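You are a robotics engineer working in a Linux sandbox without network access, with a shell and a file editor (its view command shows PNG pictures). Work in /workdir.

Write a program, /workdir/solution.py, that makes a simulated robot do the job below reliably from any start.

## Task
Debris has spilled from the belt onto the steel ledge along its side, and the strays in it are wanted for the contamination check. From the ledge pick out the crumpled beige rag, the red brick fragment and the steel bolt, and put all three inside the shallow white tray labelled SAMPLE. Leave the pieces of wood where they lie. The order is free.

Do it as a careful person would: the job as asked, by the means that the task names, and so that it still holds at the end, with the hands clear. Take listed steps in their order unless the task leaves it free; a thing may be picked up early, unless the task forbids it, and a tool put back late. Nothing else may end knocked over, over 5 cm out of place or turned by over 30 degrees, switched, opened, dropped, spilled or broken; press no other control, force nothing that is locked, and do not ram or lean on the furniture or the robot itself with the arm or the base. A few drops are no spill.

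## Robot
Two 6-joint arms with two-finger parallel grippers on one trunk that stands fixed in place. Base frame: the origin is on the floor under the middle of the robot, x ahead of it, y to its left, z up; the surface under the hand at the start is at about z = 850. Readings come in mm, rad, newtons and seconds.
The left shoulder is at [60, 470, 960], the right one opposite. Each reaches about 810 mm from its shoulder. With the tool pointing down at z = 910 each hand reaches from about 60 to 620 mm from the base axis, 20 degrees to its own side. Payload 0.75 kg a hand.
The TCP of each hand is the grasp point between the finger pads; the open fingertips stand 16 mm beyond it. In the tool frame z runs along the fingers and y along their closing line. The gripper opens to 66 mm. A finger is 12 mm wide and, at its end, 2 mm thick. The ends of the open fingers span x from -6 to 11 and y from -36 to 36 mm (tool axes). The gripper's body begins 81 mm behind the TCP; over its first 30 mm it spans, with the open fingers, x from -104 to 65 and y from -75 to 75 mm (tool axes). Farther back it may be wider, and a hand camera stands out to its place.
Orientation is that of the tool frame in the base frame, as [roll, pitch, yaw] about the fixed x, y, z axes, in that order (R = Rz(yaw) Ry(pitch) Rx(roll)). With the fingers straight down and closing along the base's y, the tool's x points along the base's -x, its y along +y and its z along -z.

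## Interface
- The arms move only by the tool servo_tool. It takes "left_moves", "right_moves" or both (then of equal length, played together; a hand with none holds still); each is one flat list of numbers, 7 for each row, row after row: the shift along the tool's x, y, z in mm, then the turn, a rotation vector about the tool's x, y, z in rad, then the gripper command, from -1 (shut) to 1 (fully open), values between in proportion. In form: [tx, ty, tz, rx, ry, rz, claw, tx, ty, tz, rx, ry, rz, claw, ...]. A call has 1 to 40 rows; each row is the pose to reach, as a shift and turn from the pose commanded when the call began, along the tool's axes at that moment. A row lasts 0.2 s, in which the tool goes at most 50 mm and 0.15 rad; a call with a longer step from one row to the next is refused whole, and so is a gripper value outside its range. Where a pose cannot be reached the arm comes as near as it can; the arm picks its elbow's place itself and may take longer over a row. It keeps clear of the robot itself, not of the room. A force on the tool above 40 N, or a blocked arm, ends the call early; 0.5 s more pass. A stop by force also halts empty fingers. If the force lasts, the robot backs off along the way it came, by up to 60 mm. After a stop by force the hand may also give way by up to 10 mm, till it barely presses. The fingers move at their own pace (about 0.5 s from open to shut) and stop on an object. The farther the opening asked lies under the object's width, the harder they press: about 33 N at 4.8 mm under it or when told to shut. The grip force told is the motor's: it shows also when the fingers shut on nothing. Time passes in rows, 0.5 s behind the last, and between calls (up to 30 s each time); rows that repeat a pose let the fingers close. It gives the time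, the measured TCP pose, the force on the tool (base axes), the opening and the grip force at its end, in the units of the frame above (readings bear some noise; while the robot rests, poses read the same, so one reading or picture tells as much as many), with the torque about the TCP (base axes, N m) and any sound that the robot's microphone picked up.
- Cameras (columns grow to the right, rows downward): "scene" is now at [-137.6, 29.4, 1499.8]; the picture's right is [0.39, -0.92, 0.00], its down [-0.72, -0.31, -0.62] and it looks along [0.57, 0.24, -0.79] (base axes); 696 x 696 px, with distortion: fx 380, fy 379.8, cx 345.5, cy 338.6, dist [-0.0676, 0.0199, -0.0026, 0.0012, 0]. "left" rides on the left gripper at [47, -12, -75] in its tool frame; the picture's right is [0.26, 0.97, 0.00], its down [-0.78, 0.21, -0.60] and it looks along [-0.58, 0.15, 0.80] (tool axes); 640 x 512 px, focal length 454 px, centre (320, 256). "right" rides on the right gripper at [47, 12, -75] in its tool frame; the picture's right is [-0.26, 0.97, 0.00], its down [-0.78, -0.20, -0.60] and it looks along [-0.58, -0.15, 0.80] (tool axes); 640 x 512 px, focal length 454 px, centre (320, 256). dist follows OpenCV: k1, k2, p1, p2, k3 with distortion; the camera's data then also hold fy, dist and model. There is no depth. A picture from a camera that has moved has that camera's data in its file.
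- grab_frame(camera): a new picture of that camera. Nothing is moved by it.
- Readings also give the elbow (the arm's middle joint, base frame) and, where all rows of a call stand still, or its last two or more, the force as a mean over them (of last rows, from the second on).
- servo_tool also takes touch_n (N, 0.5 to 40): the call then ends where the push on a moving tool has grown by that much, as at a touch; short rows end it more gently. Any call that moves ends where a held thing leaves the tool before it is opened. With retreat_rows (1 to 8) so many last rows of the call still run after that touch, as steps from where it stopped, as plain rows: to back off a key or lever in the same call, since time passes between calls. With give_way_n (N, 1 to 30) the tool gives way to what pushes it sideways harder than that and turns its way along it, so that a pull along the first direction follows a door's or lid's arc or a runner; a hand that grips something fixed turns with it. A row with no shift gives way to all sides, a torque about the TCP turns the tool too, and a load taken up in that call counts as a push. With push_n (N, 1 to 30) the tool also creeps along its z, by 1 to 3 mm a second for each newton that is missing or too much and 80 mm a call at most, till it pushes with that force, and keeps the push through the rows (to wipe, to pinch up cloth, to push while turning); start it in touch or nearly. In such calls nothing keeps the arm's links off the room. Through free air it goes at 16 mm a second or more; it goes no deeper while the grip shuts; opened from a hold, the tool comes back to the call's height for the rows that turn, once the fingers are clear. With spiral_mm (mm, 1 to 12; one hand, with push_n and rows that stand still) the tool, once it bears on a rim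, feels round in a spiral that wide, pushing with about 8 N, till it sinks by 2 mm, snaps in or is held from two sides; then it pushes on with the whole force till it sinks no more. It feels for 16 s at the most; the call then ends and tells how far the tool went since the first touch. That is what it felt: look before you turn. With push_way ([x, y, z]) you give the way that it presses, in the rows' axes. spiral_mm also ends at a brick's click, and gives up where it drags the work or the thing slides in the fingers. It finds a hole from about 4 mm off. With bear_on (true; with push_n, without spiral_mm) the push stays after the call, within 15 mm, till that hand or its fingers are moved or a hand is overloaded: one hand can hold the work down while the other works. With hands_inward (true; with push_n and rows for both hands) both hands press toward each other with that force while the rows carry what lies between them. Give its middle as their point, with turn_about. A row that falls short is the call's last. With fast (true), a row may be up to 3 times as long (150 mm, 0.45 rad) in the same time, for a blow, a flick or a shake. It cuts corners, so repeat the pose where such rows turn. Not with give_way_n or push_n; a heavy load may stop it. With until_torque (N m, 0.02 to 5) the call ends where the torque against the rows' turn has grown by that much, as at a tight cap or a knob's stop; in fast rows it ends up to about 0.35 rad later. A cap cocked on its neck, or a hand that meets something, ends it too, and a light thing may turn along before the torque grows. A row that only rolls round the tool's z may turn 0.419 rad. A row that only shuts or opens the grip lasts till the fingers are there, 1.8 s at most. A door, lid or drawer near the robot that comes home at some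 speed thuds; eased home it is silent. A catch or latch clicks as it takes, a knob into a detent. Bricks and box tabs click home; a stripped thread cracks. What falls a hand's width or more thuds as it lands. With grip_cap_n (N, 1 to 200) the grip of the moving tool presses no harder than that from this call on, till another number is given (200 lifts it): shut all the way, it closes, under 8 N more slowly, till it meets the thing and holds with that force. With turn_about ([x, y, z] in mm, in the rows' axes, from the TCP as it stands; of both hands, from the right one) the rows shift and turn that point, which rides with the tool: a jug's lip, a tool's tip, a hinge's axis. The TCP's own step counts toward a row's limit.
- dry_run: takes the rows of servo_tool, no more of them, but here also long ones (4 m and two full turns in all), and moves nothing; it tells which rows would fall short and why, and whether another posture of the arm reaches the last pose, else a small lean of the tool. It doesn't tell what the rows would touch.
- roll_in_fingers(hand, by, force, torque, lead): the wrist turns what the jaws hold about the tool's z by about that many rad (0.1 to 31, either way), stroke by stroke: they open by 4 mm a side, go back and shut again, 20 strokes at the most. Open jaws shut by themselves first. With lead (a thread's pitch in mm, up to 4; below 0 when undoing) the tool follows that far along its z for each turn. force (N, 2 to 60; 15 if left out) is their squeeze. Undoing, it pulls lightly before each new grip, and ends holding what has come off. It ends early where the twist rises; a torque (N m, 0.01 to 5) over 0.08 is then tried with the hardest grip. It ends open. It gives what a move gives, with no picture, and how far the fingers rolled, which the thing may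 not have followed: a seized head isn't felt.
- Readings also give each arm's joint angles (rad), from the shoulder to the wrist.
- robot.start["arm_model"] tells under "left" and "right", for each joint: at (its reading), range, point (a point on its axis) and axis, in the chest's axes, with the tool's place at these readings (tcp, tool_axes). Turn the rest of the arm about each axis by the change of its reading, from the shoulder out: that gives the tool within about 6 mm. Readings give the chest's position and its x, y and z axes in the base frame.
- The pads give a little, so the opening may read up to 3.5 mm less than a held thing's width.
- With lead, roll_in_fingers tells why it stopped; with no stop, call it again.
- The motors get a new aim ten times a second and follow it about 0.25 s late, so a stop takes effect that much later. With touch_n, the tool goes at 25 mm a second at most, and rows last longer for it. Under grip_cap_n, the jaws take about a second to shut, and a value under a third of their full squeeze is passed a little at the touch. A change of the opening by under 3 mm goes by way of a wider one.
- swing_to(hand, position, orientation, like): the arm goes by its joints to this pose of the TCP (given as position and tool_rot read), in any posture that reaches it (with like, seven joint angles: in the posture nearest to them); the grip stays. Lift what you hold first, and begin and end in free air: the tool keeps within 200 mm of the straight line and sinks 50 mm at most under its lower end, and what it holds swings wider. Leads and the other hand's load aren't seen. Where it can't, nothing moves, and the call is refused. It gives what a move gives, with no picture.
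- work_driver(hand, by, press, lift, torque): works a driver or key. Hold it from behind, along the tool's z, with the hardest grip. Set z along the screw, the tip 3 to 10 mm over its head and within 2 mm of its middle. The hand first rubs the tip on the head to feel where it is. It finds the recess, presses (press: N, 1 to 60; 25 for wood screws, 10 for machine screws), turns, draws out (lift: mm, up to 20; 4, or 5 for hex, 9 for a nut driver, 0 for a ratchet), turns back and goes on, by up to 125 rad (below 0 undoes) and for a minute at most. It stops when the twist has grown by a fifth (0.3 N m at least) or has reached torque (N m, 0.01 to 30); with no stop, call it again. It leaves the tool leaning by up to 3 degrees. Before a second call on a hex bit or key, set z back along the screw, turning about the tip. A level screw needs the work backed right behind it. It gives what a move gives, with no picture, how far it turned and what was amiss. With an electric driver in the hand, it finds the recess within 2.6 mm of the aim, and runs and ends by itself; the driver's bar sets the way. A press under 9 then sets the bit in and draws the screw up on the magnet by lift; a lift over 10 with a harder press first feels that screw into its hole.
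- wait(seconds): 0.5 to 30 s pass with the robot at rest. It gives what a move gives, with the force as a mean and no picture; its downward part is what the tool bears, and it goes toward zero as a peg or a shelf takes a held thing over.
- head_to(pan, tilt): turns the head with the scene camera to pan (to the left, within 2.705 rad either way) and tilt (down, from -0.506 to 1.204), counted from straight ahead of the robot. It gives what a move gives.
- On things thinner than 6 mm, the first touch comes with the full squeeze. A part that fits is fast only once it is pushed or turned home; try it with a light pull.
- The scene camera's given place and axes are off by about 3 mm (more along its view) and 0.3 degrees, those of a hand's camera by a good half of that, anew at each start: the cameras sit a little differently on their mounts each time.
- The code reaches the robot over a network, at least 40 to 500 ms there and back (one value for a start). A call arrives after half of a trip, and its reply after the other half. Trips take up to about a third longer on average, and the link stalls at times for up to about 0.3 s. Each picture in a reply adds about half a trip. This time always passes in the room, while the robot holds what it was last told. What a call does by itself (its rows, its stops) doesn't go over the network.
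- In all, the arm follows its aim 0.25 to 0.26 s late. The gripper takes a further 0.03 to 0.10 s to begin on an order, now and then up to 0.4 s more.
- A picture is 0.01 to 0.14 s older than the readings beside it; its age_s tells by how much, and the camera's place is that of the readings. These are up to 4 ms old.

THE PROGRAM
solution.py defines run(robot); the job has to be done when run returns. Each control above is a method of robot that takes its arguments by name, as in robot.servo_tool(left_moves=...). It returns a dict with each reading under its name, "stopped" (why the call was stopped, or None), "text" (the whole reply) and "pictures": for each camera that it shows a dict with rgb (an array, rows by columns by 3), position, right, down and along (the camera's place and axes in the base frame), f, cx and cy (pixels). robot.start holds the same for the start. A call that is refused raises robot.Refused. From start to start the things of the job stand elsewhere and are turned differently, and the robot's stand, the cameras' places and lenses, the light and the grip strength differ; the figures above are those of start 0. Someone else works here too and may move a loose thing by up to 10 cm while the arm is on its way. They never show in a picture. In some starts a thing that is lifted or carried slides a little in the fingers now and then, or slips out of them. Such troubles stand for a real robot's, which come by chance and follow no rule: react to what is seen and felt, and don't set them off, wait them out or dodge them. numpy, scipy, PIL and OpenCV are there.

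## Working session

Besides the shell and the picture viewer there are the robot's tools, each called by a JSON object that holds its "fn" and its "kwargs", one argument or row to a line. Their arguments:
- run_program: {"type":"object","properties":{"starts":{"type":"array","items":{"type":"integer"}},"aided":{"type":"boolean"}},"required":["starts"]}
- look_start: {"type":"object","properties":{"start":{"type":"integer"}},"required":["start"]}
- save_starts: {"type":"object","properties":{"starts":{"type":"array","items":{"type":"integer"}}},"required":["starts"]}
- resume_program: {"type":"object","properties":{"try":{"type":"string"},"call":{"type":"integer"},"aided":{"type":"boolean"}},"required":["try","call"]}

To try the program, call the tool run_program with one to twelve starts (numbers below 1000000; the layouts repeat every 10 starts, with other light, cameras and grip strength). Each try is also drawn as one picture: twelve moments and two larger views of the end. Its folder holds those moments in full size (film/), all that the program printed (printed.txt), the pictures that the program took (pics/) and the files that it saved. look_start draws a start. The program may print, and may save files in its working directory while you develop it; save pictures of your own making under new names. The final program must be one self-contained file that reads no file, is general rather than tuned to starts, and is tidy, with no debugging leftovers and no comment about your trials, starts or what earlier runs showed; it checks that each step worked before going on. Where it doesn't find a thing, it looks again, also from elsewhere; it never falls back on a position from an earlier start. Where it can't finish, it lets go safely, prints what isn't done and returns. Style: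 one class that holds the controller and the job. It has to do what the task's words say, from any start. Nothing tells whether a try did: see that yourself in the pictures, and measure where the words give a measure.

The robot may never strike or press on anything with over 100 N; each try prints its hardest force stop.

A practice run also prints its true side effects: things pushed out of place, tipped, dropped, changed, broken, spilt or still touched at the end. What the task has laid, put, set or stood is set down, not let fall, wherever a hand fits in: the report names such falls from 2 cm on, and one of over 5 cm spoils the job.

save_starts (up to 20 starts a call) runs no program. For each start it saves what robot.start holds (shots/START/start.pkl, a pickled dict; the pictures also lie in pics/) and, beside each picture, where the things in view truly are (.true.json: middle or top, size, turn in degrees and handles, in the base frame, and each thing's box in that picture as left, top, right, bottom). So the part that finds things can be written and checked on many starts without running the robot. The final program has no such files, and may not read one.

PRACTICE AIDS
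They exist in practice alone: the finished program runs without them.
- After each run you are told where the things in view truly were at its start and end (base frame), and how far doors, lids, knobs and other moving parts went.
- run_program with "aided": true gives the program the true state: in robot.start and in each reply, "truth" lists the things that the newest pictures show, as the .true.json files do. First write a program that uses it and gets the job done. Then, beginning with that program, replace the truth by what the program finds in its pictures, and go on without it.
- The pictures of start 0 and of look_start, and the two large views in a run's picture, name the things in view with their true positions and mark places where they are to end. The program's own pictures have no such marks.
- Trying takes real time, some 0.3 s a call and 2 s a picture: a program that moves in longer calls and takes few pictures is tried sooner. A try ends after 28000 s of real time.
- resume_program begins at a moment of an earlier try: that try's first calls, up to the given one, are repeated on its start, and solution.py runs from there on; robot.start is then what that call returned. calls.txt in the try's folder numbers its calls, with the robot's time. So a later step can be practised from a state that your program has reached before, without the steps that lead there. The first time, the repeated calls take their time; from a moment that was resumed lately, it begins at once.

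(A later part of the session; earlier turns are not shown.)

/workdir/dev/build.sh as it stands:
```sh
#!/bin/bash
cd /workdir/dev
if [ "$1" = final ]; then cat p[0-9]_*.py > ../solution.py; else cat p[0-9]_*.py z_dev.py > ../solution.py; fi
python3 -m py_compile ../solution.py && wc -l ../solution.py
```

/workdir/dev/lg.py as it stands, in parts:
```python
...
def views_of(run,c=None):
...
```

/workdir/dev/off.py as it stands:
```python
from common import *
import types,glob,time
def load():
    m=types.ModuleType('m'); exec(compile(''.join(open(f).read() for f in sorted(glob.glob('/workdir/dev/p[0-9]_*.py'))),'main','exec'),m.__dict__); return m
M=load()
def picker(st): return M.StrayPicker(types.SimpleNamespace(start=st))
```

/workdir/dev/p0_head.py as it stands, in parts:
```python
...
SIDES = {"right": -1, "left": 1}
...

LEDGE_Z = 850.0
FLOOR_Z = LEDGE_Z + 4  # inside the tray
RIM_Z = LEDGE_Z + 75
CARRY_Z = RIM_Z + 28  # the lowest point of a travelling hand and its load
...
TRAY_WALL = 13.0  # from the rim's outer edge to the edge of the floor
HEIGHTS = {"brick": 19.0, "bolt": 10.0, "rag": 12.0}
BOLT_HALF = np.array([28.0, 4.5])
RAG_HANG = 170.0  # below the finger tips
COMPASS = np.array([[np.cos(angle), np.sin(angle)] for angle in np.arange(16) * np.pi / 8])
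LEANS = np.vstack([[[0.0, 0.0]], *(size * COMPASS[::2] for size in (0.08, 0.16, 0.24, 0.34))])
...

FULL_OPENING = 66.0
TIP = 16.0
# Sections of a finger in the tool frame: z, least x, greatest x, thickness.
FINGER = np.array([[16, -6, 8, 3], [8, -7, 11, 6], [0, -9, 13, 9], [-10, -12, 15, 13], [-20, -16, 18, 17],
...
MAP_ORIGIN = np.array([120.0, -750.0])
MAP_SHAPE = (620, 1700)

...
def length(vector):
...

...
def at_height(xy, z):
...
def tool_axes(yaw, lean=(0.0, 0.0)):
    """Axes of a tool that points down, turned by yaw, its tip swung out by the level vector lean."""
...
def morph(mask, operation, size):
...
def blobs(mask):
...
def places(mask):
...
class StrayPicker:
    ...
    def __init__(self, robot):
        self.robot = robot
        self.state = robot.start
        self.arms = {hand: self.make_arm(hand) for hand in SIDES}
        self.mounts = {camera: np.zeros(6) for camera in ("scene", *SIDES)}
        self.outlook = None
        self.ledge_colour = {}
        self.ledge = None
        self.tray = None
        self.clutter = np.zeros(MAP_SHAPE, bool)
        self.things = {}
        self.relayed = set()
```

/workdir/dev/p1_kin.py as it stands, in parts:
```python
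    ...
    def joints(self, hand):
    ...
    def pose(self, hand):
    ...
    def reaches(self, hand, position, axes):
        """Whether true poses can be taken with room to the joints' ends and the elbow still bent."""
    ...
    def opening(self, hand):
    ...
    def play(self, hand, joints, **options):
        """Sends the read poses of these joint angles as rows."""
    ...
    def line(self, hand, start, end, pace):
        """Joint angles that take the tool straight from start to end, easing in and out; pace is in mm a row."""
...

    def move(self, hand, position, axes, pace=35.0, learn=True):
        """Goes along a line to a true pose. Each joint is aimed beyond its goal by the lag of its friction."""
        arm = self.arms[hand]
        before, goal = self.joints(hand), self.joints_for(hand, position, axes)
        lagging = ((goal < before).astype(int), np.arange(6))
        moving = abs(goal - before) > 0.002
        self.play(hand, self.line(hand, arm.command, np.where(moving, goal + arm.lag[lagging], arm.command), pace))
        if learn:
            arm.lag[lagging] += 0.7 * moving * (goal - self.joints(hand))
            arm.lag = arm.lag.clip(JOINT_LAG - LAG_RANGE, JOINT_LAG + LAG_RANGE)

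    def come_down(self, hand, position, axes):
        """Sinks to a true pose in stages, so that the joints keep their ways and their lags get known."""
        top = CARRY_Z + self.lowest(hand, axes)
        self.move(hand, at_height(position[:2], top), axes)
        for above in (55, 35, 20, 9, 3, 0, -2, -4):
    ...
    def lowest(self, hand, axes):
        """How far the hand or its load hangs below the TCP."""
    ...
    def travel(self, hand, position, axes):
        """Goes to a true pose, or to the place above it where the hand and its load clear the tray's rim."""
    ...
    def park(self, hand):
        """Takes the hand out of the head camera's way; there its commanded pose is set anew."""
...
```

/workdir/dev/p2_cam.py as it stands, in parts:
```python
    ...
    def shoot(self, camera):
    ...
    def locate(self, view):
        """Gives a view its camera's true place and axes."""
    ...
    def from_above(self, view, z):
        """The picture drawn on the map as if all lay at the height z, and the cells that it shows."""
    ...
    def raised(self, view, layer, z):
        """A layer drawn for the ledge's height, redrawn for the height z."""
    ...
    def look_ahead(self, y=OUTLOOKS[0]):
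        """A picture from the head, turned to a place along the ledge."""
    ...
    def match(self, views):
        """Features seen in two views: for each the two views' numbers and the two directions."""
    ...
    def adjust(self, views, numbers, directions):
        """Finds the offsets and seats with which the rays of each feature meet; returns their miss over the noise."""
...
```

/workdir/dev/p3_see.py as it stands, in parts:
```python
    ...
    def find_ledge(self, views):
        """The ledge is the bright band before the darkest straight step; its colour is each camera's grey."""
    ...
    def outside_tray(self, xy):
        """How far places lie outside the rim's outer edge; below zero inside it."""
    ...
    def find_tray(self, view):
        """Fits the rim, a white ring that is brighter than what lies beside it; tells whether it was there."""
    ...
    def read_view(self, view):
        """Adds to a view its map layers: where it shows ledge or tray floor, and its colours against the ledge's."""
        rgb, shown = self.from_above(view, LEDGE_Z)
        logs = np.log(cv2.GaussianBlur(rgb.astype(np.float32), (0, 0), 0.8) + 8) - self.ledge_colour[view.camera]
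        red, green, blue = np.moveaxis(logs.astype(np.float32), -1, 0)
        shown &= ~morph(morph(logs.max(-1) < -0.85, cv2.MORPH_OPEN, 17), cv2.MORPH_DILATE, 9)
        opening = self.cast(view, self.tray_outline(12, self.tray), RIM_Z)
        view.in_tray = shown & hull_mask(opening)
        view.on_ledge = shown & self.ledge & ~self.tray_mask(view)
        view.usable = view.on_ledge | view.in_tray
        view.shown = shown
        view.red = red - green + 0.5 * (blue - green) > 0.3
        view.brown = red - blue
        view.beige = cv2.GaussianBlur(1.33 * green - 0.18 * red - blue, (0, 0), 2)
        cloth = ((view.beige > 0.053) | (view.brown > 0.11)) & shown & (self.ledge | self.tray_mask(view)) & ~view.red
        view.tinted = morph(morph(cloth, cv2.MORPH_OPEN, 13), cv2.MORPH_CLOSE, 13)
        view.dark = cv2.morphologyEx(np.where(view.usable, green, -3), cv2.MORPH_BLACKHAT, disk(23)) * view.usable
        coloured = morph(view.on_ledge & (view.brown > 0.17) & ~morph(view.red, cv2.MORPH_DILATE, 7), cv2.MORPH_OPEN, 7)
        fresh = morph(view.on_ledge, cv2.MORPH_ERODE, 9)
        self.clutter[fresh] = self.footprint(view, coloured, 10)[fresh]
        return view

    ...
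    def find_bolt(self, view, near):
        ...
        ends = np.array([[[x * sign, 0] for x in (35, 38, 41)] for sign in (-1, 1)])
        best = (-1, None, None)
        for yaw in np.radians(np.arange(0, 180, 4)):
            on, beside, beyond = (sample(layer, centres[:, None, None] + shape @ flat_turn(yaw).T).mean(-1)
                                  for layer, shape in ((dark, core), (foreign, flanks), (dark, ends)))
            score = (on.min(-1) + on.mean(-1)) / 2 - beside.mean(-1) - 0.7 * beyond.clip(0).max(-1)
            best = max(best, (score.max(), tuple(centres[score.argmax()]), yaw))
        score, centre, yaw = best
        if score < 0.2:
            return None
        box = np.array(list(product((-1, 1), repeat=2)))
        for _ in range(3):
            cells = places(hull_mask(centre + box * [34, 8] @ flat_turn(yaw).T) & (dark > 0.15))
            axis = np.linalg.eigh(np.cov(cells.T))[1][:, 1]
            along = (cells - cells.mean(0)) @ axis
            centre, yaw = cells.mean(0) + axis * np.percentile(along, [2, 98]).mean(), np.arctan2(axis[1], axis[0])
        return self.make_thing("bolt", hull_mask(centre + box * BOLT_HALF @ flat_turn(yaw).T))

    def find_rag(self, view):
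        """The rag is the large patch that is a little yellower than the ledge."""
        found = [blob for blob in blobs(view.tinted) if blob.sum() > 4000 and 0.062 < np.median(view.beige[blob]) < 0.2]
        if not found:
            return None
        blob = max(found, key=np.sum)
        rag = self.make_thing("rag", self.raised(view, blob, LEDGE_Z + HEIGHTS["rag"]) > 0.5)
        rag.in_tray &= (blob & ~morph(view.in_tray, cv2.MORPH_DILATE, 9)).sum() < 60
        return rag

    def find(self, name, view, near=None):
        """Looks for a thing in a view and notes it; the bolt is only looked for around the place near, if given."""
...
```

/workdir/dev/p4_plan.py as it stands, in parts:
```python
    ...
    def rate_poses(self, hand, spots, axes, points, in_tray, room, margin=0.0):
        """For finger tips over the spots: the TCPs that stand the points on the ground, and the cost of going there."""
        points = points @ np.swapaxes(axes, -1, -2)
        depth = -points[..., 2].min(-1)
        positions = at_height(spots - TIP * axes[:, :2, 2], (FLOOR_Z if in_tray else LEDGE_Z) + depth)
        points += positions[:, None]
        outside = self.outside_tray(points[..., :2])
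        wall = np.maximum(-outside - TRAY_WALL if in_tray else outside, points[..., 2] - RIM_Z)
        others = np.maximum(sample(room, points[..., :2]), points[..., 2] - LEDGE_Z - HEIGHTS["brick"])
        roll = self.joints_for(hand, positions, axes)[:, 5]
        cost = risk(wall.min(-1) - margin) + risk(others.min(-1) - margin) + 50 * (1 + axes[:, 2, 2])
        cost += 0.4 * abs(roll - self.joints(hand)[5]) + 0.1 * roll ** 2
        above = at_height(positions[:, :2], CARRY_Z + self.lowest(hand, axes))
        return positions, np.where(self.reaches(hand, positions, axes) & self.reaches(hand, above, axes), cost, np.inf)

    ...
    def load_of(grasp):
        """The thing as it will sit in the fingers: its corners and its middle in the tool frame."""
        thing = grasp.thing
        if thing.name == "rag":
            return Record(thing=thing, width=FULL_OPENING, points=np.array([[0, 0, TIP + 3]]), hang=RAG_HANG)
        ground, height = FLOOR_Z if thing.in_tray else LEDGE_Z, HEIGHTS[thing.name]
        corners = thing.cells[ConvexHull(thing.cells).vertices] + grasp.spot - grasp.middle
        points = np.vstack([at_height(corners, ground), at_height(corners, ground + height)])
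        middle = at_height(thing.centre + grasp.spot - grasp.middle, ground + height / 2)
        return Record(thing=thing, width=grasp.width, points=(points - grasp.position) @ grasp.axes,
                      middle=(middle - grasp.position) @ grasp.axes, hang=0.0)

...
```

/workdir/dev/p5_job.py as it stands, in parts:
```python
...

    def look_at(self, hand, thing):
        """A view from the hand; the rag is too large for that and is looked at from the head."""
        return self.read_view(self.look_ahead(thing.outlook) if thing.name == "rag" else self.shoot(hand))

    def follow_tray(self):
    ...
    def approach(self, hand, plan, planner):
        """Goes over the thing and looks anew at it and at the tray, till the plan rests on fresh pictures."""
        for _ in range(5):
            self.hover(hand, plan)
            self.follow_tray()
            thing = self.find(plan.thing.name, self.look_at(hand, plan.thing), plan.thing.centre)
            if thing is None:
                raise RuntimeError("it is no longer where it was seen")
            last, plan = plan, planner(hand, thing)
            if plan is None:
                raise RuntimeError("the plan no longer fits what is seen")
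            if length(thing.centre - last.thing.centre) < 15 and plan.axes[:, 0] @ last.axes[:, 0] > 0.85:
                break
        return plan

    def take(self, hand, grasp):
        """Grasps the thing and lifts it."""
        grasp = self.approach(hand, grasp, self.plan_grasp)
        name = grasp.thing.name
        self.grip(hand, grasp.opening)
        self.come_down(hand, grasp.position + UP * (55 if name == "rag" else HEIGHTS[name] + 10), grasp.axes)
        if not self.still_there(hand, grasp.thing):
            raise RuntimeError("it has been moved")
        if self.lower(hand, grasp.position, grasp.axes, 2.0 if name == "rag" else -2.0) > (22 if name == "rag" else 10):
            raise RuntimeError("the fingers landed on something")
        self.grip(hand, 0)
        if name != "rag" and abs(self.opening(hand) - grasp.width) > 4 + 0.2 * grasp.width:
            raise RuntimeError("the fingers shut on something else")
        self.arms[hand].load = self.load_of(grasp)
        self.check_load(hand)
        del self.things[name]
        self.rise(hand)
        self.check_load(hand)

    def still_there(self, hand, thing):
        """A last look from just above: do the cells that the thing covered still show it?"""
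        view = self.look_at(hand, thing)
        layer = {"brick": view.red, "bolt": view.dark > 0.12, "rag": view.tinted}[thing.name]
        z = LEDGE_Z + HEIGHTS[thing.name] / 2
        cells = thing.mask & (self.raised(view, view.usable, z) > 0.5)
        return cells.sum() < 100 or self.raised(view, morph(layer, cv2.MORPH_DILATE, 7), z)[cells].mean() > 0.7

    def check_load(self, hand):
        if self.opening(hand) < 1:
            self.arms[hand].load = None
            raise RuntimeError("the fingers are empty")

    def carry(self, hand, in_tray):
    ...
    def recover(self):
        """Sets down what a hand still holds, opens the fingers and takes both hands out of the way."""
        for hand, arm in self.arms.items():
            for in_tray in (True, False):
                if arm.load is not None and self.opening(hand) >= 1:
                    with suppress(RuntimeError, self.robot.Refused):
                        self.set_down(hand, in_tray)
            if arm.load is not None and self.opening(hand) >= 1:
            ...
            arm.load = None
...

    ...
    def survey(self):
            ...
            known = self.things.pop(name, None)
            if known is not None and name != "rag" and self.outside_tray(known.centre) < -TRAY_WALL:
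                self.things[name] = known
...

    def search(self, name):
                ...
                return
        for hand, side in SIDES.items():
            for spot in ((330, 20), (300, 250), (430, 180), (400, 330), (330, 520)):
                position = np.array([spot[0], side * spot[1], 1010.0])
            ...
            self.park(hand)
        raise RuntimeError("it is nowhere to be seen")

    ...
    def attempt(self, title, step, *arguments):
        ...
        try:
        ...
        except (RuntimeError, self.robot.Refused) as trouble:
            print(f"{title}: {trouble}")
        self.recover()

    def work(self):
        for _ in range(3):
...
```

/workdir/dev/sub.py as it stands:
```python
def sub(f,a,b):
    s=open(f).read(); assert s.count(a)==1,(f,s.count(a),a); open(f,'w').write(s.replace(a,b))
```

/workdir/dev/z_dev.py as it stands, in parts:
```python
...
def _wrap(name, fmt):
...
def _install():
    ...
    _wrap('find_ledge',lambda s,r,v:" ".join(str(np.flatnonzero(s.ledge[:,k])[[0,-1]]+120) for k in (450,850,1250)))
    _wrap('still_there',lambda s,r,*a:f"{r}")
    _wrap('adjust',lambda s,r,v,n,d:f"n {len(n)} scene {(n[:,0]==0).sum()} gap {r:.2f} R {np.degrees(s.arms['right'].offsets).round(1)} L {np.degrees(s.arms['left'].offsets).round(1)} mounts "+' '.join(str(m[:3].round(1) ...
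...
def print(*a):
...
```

View /workdir/pics/maps.png

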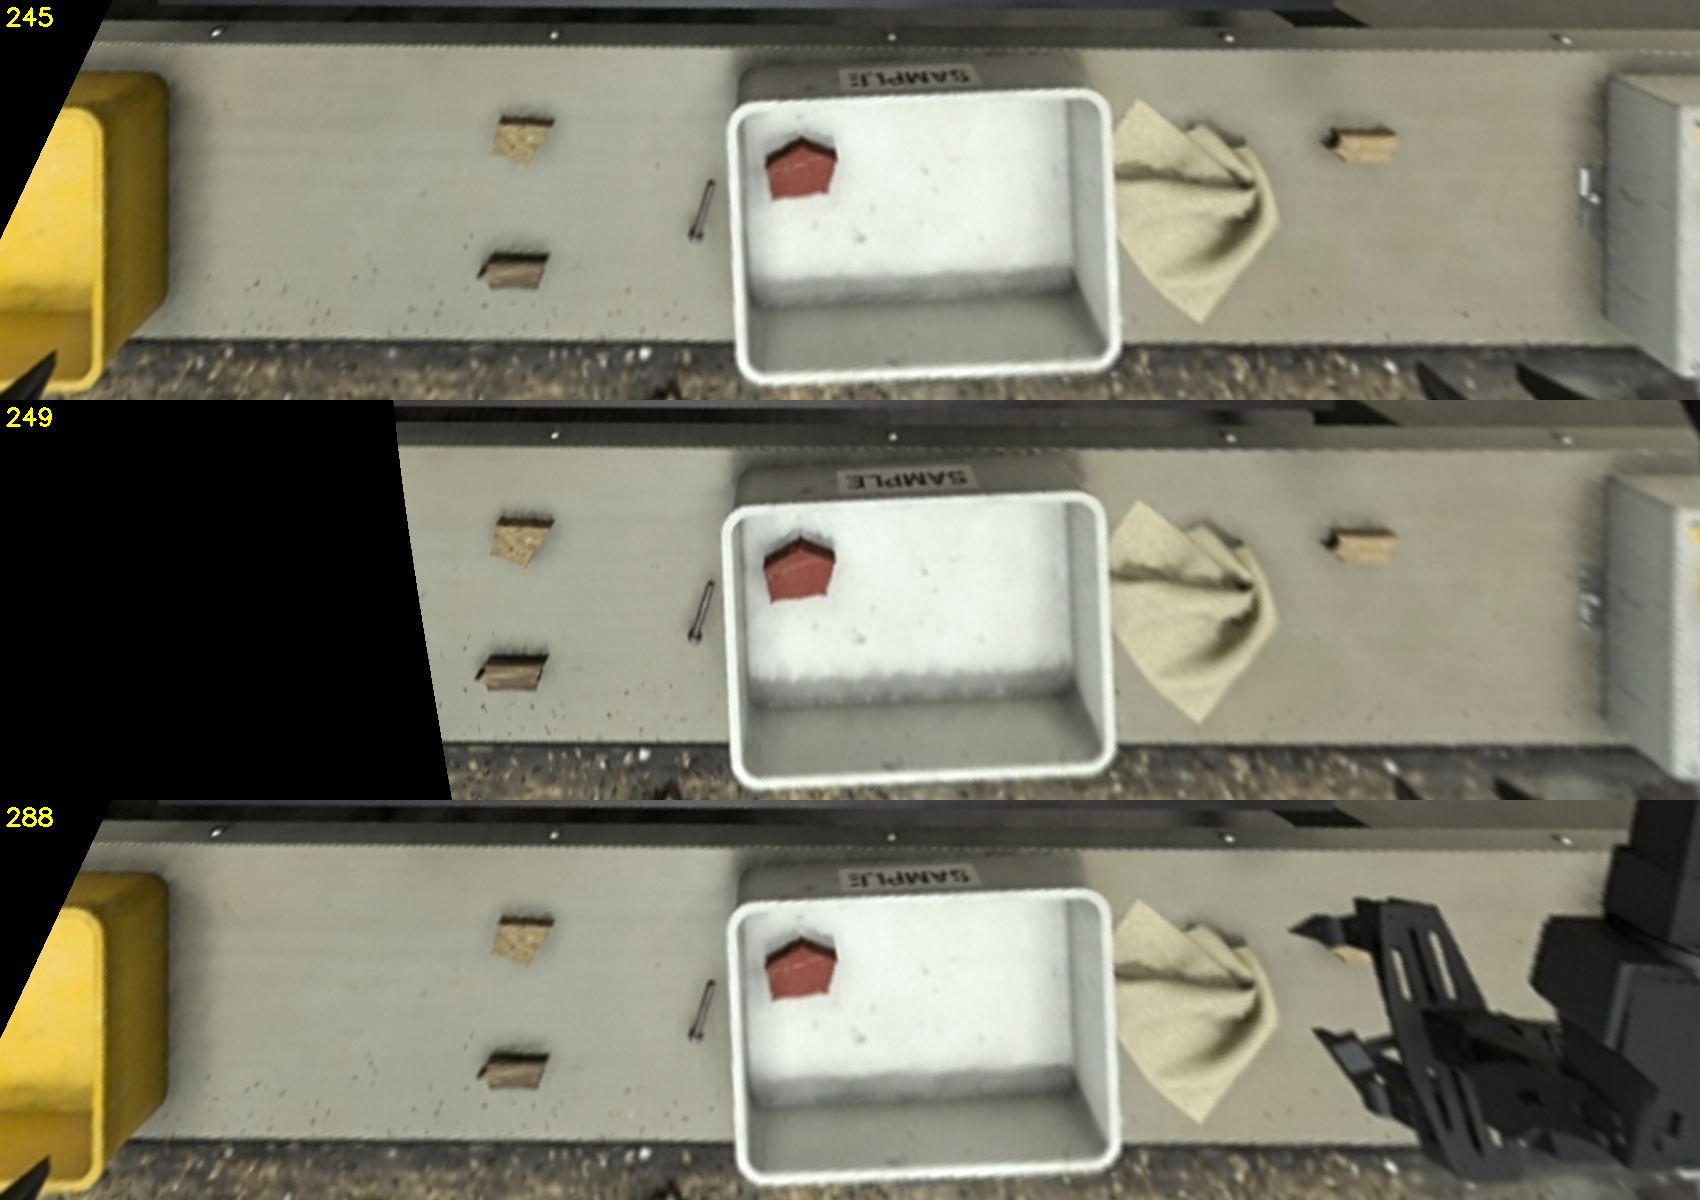

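```bash
cd /workdir/dev; cp p[0-9]_*.py ../backup/; python3 - <<'E'
from sub import sub
sub('p0_head.py',"MAP_SHAPE = (620, 1700)","MAP_SHAPE = (620, 1530)")
sub('p0_head.py',"RAG_HANG = 170.0  # below the finger tips\n","")
sub('p0_head.py',"FULL_OPENING = 66.0\n","FULL_OPENING = 66.0\nEMPTY_OPENING = 0.6\n")
sub('p0_head.py',"\nLEDGE_Z = 850.0","STRETCHED = 0.95  # with the elbow bent less than this, friction alone can read as an overload\n\nLEDGE_Z = 850.0")
sub('p0_head.py',"        self.relayed = set()\n","        self.relayed = set()\n        self.mishaps = {hand: [] for hand in SIDES}\n")
sub('p1_kin.py',"def move(self, hand, position, axes, pace=35.0, learn=True):","def move(self, hand, position, axes, pace=35.0, learn=True, retries=2):")
sub('p1_kin.py','''        self.play(hand, self.line(hand, arm.command, np.where(moving, goal + arm.lag[lagging], arm.command), pace))
        if learn:
''','''        try:
            self.play(hand, self.line(hand, arm.command, np.where(moving, goal + arm.lag[lagging], arm.command), pace))
        except RuntimeError as stop:
            if not retries or "force" not in str(stop) or self.joints(hand)[2] > STRETCHED:
                raise
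            self.move(hand, position, axes, pace, False, retries - 1)
            return
        if learn:
''')
sub('p3_see.py',"        if score < 0.2:\n","        if score < (0.2 if view.camera == \"scene\" else 0.3):\n")
sub('p3_see.py','''        found = [blob for blob in blobs(view.tinted) if blob.sum() > 4000 and 0.062 < np.median(view.beige[blob]) < 0.2]
''','''        found = [blob for blob in blobs(view.tinted) if 0.062 < np.median(view.beige[blob]) < 0.2
                 and (blob.sum() > 4000 or (blob & view.in_tray).sum() > 2000)]
''')
sub('p4_plan.py','''        above = at_height(positions[:, :2], CARRY_Z + self.lowest(hand, axes))
''','''        for position, frame in self.mishaps[hand]:
            alike = 1 + np.exp(-(length(axes[:, :, 0] - frame[:, 0]) / 0.3) ** 2)
            cost += 2 * alike * np.exp(-(length(positions[:, :2] - position[:2]) / 30) ** 2)
        above = at_height(positions[:, :2], CARRY_Z + self.lowest(hand, axes))
''')
sub('p4_plan.py','''"""For finger tips over the spots: the TCPs that stand the points on the ground, and the cost of going there."""''',
 '''"""For finger tips over the spots: the TCPs that stand the points on the ground, and the cost of going there.
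        Narrow gaps, a lean, a long roll and poses like those in which something went wrong cost more."""''')
sub('p4_plan.py','''            return Record(thing=thing, width=FULL_OPENING, points=np.array([[0, 0, TIP + 3]]), hang=RAG_HANG)
''','''            hang = length(thing.cells - grasp.spot).max() + 35
            return Record(thing=thing, width=FULL_OPENING, points=np.array([[0, 0, TIP + 3]]), hang=hang)
''')
sub('p5_job.py','''    def look_at(self, hand, thing):
        """A view from the hand; the rag is too large for that and is looked at from the head."""
        return self.read_view(self.look_ahead(thing.outlook) if thing.name == "rag" else self.shoot(hand))
''','''    def still_there(self, hand, thing):
        """Whether the cells that the thing covered still show it, as far as they are in sight."""
        view = self.read_view(self.look_ahead(thing.outlook) if thing.name == "rag" else self.shoot(hand))
        layer = {"brick": view.red, "bolt": view.dark > 0.12, "rag": view.tinted}[thing.name]
        bare = morph(view.usable, cv2.MORPH_ERODE, 7) & ~morph(layer, cv2.MORPH_DILATE, 7)
        return self.raised(view, bare, LEDGE_Z + HEIGHTS[thing.name] / 2)[thing.mask].mean() < 0.25

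    def look_again(self, hand, thing):
        """The thing as the hand's camera sees it now, or None; the rag is too large for that and is only checked."""
        if thing.name == "rag":
            return thing if self.still_there(hand, thing) else None
        return self.find(thing.name, self.read_view(self.shoot(hand)), thing.centre)
''')
sub('p5_job.py',"thing = self.find(plan.thing.name, self.look_at(hand, plan.thing), plan.thing.centre)","thing = self.look_again(hand, plan.thing)")
s=open('p5_job.py').read()
i=s.index('''    def still_there(self, hand, thing):
        """A last look'''); j=s.index("    def check_load(self")
s=s[:i]+s[j:]
s=s.replace("self.opening(hand) < 1:","self.opening(hand) < EMPTY_OPENING:").replace("self.opening(hand) >= 1:","self.opening(hand) >= EMPTY_OPENING:")
i=s.index("        for hand, side in SIDES.items():\n            for spot in"); j=s.index('        raise RuntimeError("it is nowhere')
s=s[:i]+'''        middle = places(self.ledge)[:, 0].mean()
        for hand, side in SIDES.items():
            for way in (-1, 1):
                for inward in (0, 140, 280, 410)[::-way]:
                    position = np.array([middle, self.arms[hand].point[1, 1] - side * inward, LEDGE_Z + 240])
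                    axes = tool_axes(way * side * np.pi / 2)
                    if self.reaches(hand, position, axes):
                        self.travel(hand, position, axes)
                        if self.find(name, self.read_view(self.shoot(hand))):
                            self.park(hand)
                            return
            self.park(hand)
'''+s[j:]
open('p5_job.py','w').write(s)
sub('p5_job.py','''if known is not None and name != "rag" and self.outside_tray(known.centre) < -TRAY_WALL:''','''if known is not None and known.in_tray and self.outside_tray(known.centre) < -TRAY_WALL:''')
sub('p5_job.py','''            print(f"{title}: {trouble}")
''','''            print(f"{title}: {trouble}")
            for hand in SIDES:
                self.mishaps[hand].append(self.pose(hand))
''')
sub('z_dev.py',"""    _wrap('still_there',lambda s,r,*a:f"{r}")""","""    _wrap('still_there',lambda s,r,*a:f"{r}"); _wrap('load_of',lambda *a:'') if 0 else None""")
E
./build.sh final; awk 'length>120{print FILENAME": "FNR": "length}' p[0-9]_*.py
cat > t_still.py <<'E'
from lg import *
import sys
for run in sys.argv[1:]:
    c,V=views_of(run)
    cal=V[:13]; n,d=c.match(cal); c.adjust(cal,n,d)
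    for v in V: c.locate(v)
    c.find_tray(V[13]); c.find_ledge([V[13]]+cal[1:])
    tr=open(f'/workdir/runs/{run}/trace.txt').read().split('\n'); by={v.call:v for v in V}; name=None; out=[]; seen=0
    for l in tr:
        w=l.split()
        if len(w)>3 and w[2]=='find':
            v=by.get(int(w[0][1:]))
            if v is None or 'None' in l: 
                if v is not None and w[3]=='rag' and 'rag' in c.things: pass
                else: continue
            if v.camera=='scene': c.find_tray(v)
            c.read_view(v)
            hov=w[3]=='rag' and v.state['left_position'][2]<1050
            if hov and 'rag' in c.things:
                th=c.things['rag']; bare=M.morph(v.usable,cv2.MORPH_ERODE,7)&~M.morph(v.tinted,cv2.MORPH_DILATE,7)
                out.append(f"hover{c.raised(v,bare,856)[th.mask].mean():.2f}"); name='rag'; seen+=1
            else:
                if w[3]!='bolt' or v.camera!='scene': c.find(w[3],v,None)
                if v.camera!='scene': name=w[3]
        if len(w)>2 and w[2]=='still_there':
            v=c.read_view(by[int(w[0][1:])]); th=c.things[name]
            layer={"brick": v.red, "bolt": v.dark > 0.12, "rag": v.tinted}[name]
            bare=M.morph(v.usable,cv2.MORPH_ERODE,7)&~M.morph(layer,cv2.MORPH_DILATE,7); z=850+M.HEIGHTS[name]/2
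            out.append(f"{name}{c.raised(v,bare,z)[th.mask].mean():.2f}/vis{c.raised(v,M.morph(v.usable,cv2.MORPH_ERODE,7),z)[th.mask].mean():.2f}")
        if seen>=3: break
    print(run,' '.join(out),flush=True)
E
OMP_NUM_THREADS=1 timeout 500 python3 t_still.py 013_start21 013_start26 012_start100 012_start104 012_start101 012_start109
```

```text
1068 ../solution.py
013_start21 brick0.00/vis1.00 brick0.00/vis0.89 bolt0.00/vis0.63 bolt0.00/vis0.52 hover0.02 rag0.03/vis0.90 hover0.06 hover0.05
013_start26 brick0.00/vis0.99 brick0.00/vis1.00 bolt0.00/vis0.81 bolt0.00/vis0.96 hover0.05 rag0.13/vis0.96 hover0.17 rag0.43/vis0.72 hover0.18
012_start100 brick0.00/vis0.99 bolt0.00/vis1.00 bolt0.00/vis1.00 hover0.01 rag0.03/vis0.93
012_start104 brick0.00/vis1.00 bolt0.00/vis1.00 hover0.03 rag0.05/vis0.88
012_start101 brick0.00/vis1.00 bolt0.00/vis1.00 hover0.01 rag0.01/vis0.90
012_start109 brick0.00/vis0.49 bolt0.00/vis1.00 bolt0.00/vis0.43 hover0.03 rag0.03/vis0.90
```

```bash
cd /workdir/dev; cat > t_v.py <<'E'
from lg import *
c,V=views_of('013_start26')
cal=V[:13]; n,d=c.match(cal); c.adjust(cal,n,d)
for v in V: c.locate(v)
c.find_tray(V[13]); c.find_ledge([V[13]]+cal[1:]); ims=[]
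by={v.call:v for v in V}; ks=[k for k in by if 274<=k<=305]; print(ks)
th=c.find('rag',c.read_view(by[274]))
for k in [274]+[k for k in ks if k in (279,286)]+[ks[-1]]:
    v=c.read_view(by[k]); rgb,_=c.from_above(v,850); rgb=rgb.copy()
    for m,col in ((v.tinted,(0,255,0)),(v.usable,(0,0,255))):
        cv2.drawContours(rgb,cv2.findContours(m.astype(np.uint8),cv2.RETR_LIST,cv2.CHAIN_APPROX_NONE)[0],-1,col,1)
    ims.append(rgb[60:460,860:1280])
cv2.imwrite('/workdir/pics/draped.png',np.hstack(ims)[...,::-1])
E
OMP_NUM_THREADS=1 python3 t_v.py
```

```text
[274, 278, 279, 286, 291, 294, 295, 302]
```

View /workdir/pics/draped.png

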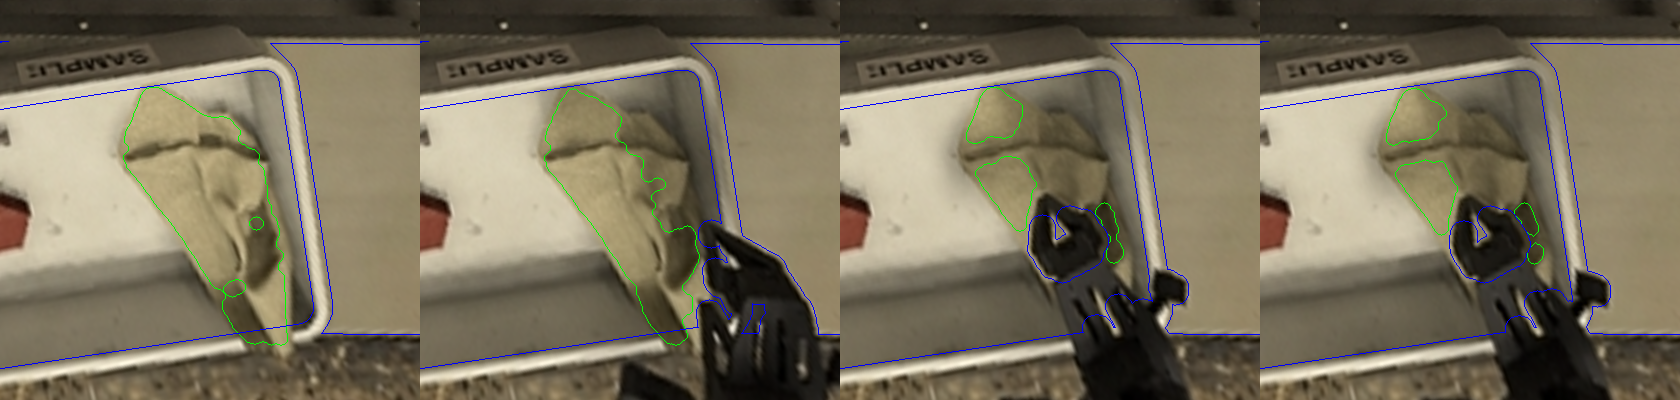

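```bash
cd /workdir/dev; python3 - <<'E'
from sub import sub
sub('p3_see.py',"        view.brown = red - blue\n","        view.shaded = green < -0.12\n        view.brown = red - blue\n")
sub('p5_job.py','''"rag": view.tinted}[thing.name]''','''"rag": view.tinted | view.shaded}[thing.name]''')
s=open('t_still.py').read().replace('"rag": v.tinted}','"rag": v.tinted|v.shaded}').replace('M.morph(v.tinted,','M.morph(v.tinted|v.shaded,'); open('t_still.py','w').write(s)
E
OMP_NUM_THREADS=1 timeout 500 python3 t_still.py 013_start21 013_start26 012_start100; ./build.sh; cat z_fault.py >> ../solution.py
```

```text
013_start21 brick0.00/vis1.00 brick0.00/vis0.89 bolt0.00/vis0.63 bolt0.00/vis0.52 hover0.00 rag0.00/vis0.90 hover0.01 hover0.01
013_start26 brick0.00/vis0.99 brick0.00/vis1.00 bolt0.00/vis0.81 bolt0.00/vis0.96 hover0.01 rag0.01/vis0.96 hover0.02 rag0.01/vis0.72 hover0.01
012_start100 brick0.00/vis0.99 bolt0.00/vis1.00 bolt0.00/vis1.00 hover0.01 rag0.01/vis0.93
1122 ../solution.py
```

{"fn": "run_program", "kwargs": {
  "starts": [21,24,26],
  "aided": true
}}

```text
start 21: the program ran to its end; ended at 729 s after 310 calls; force stops 0; side effects: none; picture: runs/014_start21/film.png
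truly, at the start (base frame, mm): brick fragment middle [262.0, -90.0, 859.0], turned 125.0 degrees; sample tray middle [324.0, 149.0, 887.0], turned 91.0 degrees; steel bolt middle [456.0, -76.0, 856.0], turned 38.0 degrees; rag middle [353.0, 448.0, 861.0], its own corners [[345.0, 475.0, 851.0], [293.0, 423.0, 851.0], [259.0, 393.0, 851.0], [485.0, 457.0, 851.0]], 46% lying open; pine splinter middle [607.0, 378.0, 853.0], turned -48.0 degrees; pine splinter middle [608.0, 300.0, 853.0], turned -34.0 degrees; pine splinter middle [612.0, 438.0, 852.0], turned -66.0 degrees; pine sample middle [300.0, 610.0, 857.0], turned -90.0 degrees; pine splinter middle [654.0, 480.0, 852.0], turned -38.0 degrees; chipboard sample middle [301.0, -220.0, 857.0], turned -90.0 degrees; plastic tray middle [355.0, -740.0, 887.0], turned -90.0 degrees; weathered wood sample middle [430.0, -230.0, 857.0], turned -90.0 degrees; plaster lump middle [624.0, 142.0, 856.0], turned -47.0 degrees; weathered splinter middle [607.0, -421.0, 892.0], turned -127.0 degrees; pine splinter middle [599.0, 607.0, 852.0], turned -90.0 degrees; plastic trim piece middle [732.0, 388.0, 868.0], turned -30.0 degrees
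truly, at the end (base frame, mm): brick fragment middle [286.0, 41.0, 863.0], turned 119.0 degrees; sample tray middle [322.0, 143.0, 887.0], turned 91.0 degrees; steel bolt middle [304.0, 111.0, 860.0], turned -19.0 degrees; rag middle [277.0, 186.0, 868.0], its own corners [[296.0, 130.0, 854.0], [236.0, 183.0, 855.0], [286.0, 115.0, 874.0], [326.0, 168.0, 855.0]], 19% lying open; pine sample middle [300.0, 610.0, 857.0], turned -90.0 degrees; chipboard sample middle [301.0, -220.0, 857.0], turned -90.0 degrees; plastic tray middle [355.0, -740.0, 887.0], turned -90.0 degrees; weathered wood sample middle [430.0, -230.0, 857.0], turned -90.0 degrees; weathered splinter middle [607.0, -421.0, 892.0], turned -127.0 degrees; chipboard chip middle [598.0, -388.0, 868.0], turned -130.0 degrees; pine splinter middle [612.0, 438.0, 852.0], turned -66.0 degrees; pine splinter middle [622.0, -522.0, 867.0], turned -3.0 degrees; pine splinter middle [607.0, 378.0, 853.0], turned -48.0 degrees; pine splinter middle [599.0, 607.0, 852.0], turned -90.0 degrees; pine splinter middle [626.0, -355.0, 868.0], turned -103.0 degrees; pine splinter middle [608.0, 300.0, 853.0], turned -34.0 degrees
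The brick: the fingers are empty
The bolt: injected trouble with load
The rag: the fingers are empty
The rag: the fingers are empty
The brick, the bolt and the rag are in the tray.

start 24: the program ran to its end; ended at 966 s after 458 calls; force stops 4, the hardest at 40 N; side effects: none; picture: runs/014_start24/film.png
truly, at the start (base frame, mm): brick fragment middle [339.0, -120.0, 859.0], turned 45.0 degrees; sample tray middle [343.0, 163.0, 887.0], turned -87.0 degrees; steel bolt middle [370.0, -43.0, 856.0], turned -16.0 degrees; rag middle [353.0, 448.0, 861.0], its own corners [[345.0, 475.0, 851.0], [293.0, 423.0, 851.0], [259.0, 393.0, 851.0], [485.0, 457.0, 851.0]], 46% lying open; chipboard sample middle [301.0, -220.0, 857.0], turned -90.0 degrees; weathered wood sample middle [430.0, -230.0, 857.0], turned -90.0 degrees; pine sample middle [300.0, 610.0, 857.0], turned -90.0 degrees; pine splinter middle [608.0, 300.0, 853.0], turned -34.0 degrees; pine splinter middle [607.0, 377.0, 853.0], turned -48.0 degrees; pine splinter middle [612.0, 438.0, 852.0], turned -66.0 degrees; plaster lump middle [641.0, -60.0, 869.0], turned -62.0 degrees; weathered offcut middle [639.0, -69.0, 857.0], turned -136.0 degrees; plaster lump middle [651.0, 0.0, 869.0], turned -149.0 degrees; pine splinter middle [658.0, -102.0, 867.0], turned -158.0 degrees
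truly, at the end (base frame, mm): brick fragment middle [321.0, 52.0, 863.0], turned -74.0 degrees; sample tray middle [339.0, 157.0, 887.0], turned -87.0 degrees; steel bolt middle [300.0, 120.0, 860.0], turned -174.0 degrees; rag middle [324.0, 310.0, 906.0], its own corners [[309.0, 317.0, 903.0], [271.0, 305.0, 865.0], [249.0, 264.0, 855.0], [447.0, 341.0, 904.0]], 23% lying open; pine sample middle [300.0, 610.0, 857.0], turned -90.0 degrees; chipboard sample middle [301.0, -220.0, 857.0], turned -90.0 degrees; plastic tray middle [355.0, -740.0, 887.0], turned -90.0 degrees; weathered wood sample middle [430.0, -230.0, 857.0], turned -90.0 degrees; weathered splinter middle [607.0, -421.0, 892.0], turned -127.0 degrees; chipboard chip middle [598.0, -388.0, 868.0], turned -130.0 degrees; pine splinter middle [612.0, 438.0, 852.0], turned -66.0 degrees; pine splinter middle [622.0, -523.0, 867.0], turned -4.0 degrees; pine splinter middle [607.0, 377.0, 853.0], turned -48.0 degrees; pine splinter middle [599.0, 607.0, 852.0], turned -90.0 degrees; pine splinter middle [626.0, -355.0, 868.0], turned -103.0 degrees; pine splinter middle [608.0, 300.0, 853.0], turned -34.0 degrees
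The brick: the fingers are empty
The bolt: injected trouble with load
The rag: the fingers are empty
The rag: stopped in row 1 (left hand): the force on the tool passed its limit at 40 N (the readings are from after the stop); the commanded pose is now the measured one
The rag: stopped in row 1 (left hand): the force on the tool passed its limit at 40 N (the readings are from after the stop); the commanded pose is now the measured one
The rag: the fingers are empty
The rag: the fingers are empty
The rag: stopped in row 1 (left hand): the force on the tool passed its limit at 40 N (the readings are from after the stop); the commanded pose is now the measured one
The rag: the fingers are empty
The rag: stopped in row 1 (left hand): the force on the tool passed its limit at 40 N (the readings are from after the stop); the commanded pose is now the measured one
Not in the tray: rag

start 26: the program ran to its end; ended at 605 s after 266 calls; force stops 0; side effects: none; picture: runs/014_start26/film.png
truly, at the start (base frame, mm): brick fragment middle [260.0, -86.0, 859.0], turned -94.0 degrees; sample tray middle [335.0, 206.0, 887.0], turned -81.0 degrees; steel bolt middle [373.0, -181.0, 856.0], turned 6.0 degrees; rag middle [353.0, 498.0, 861.0], its own corners [[345.0, 525.0, 851.0], [293.0, 473.0, 851.0], [259.0, 443.0, 851.0], [485.0, 507.0, 851.0]], 46% lying open; pine splinter middle [608.0, 350.0, 853.0], turned -34.0 degrees; pine splinter middle [607.0, 428.0, 853.0], turned -48.0 degrees; plastic tray middle [355.0, -690.0, 887.0], turned -90.0 degrees; pine splinter middle [612.0, 488.0, 852.0], turned -66.0 degrees; plaster lump middle [624.0, 192.0, 856.0], turned -47.0 degrees; pine splinter middle [654.0, 530.0, 852.0], turned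 -38.0 degrees; pine sample middle [300.0, 660.0, 857.0], turned -90.0 degrees; weathered splinter middle [607.0, -371.0, 892.0], turned -127.0 degrees; plastic trim piece middle [740.0, 366.0, 863.0], turned -14.0 degrees; chipboard sample middle [301.0, -170.0, 857.0], turned -90.0 degrees; plastic trim piece middle [732.0, 438.0, 868.0], turned -30.0 degrees; pine splinter middle [622.0, -472.0, 867.0], turned -3.0 degrees
truly, at the end (base frame, mm): brick fragment middle [385.0, 106.0, 863.0], turned -74.0 degrees; sample tray middle [335.0, 206.0, 887.0], turned -81.0 degrees; steel bolt middle [315.0, 143.0, 860.0], turned 122.0 degrees; rag middle [341.0, 325.0, 880.0], its own corners [[391.0, 375.0, 890.0], [272.0, 310.0, 858.0], [244.0, 264.0, 857.0], [406.0, 278.0, 862.0]], 33% lying open; pine sample middle [300.0, 660.0, 857.0], turned -90.0 degrees; plastic tray middle [355.0, -690.0, 887.0], turned -90.0 degrees; chipboard sample middle [301.0, -170.0, 857.0], turned -90.0 degrees; weathered splinter middle [607.0, -371.0, 892.0], turned -127.0 degrees; pine splinter middle [607.0, 428.0, 853.0], turned -48.0 degrees; pine splinter middle [622.0, -472.0, 867.0], turned -3.0 degrees; weathered wood sample middle [430.0, -180.0, 857.0], turned -90.0 degrees; chipboard chip middle [598.0, -338.0, 868.0], turned -130.0 degrees; pine splinter middle [608.0, 350.0, 853.0], turned -34.0 degrees; pine splinter middle [599.0, 657.0, 852.0], turned -90.0 degrees; pine splinter middle [654.0, 530.0, 852.0], turned -38.0 degrees; pine splinter middle [626.0, -305.0, 868.0], turned -103.0 degrees
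The brick: the fingers are empty
The bolt: injected trouble with load
The rag: the fingers are empty
The brick, the bolt and the rag are in the tray.
```

```bash
cd /workdir/dev; ./build.sh final
```

```text
1069 ../solution.py
```

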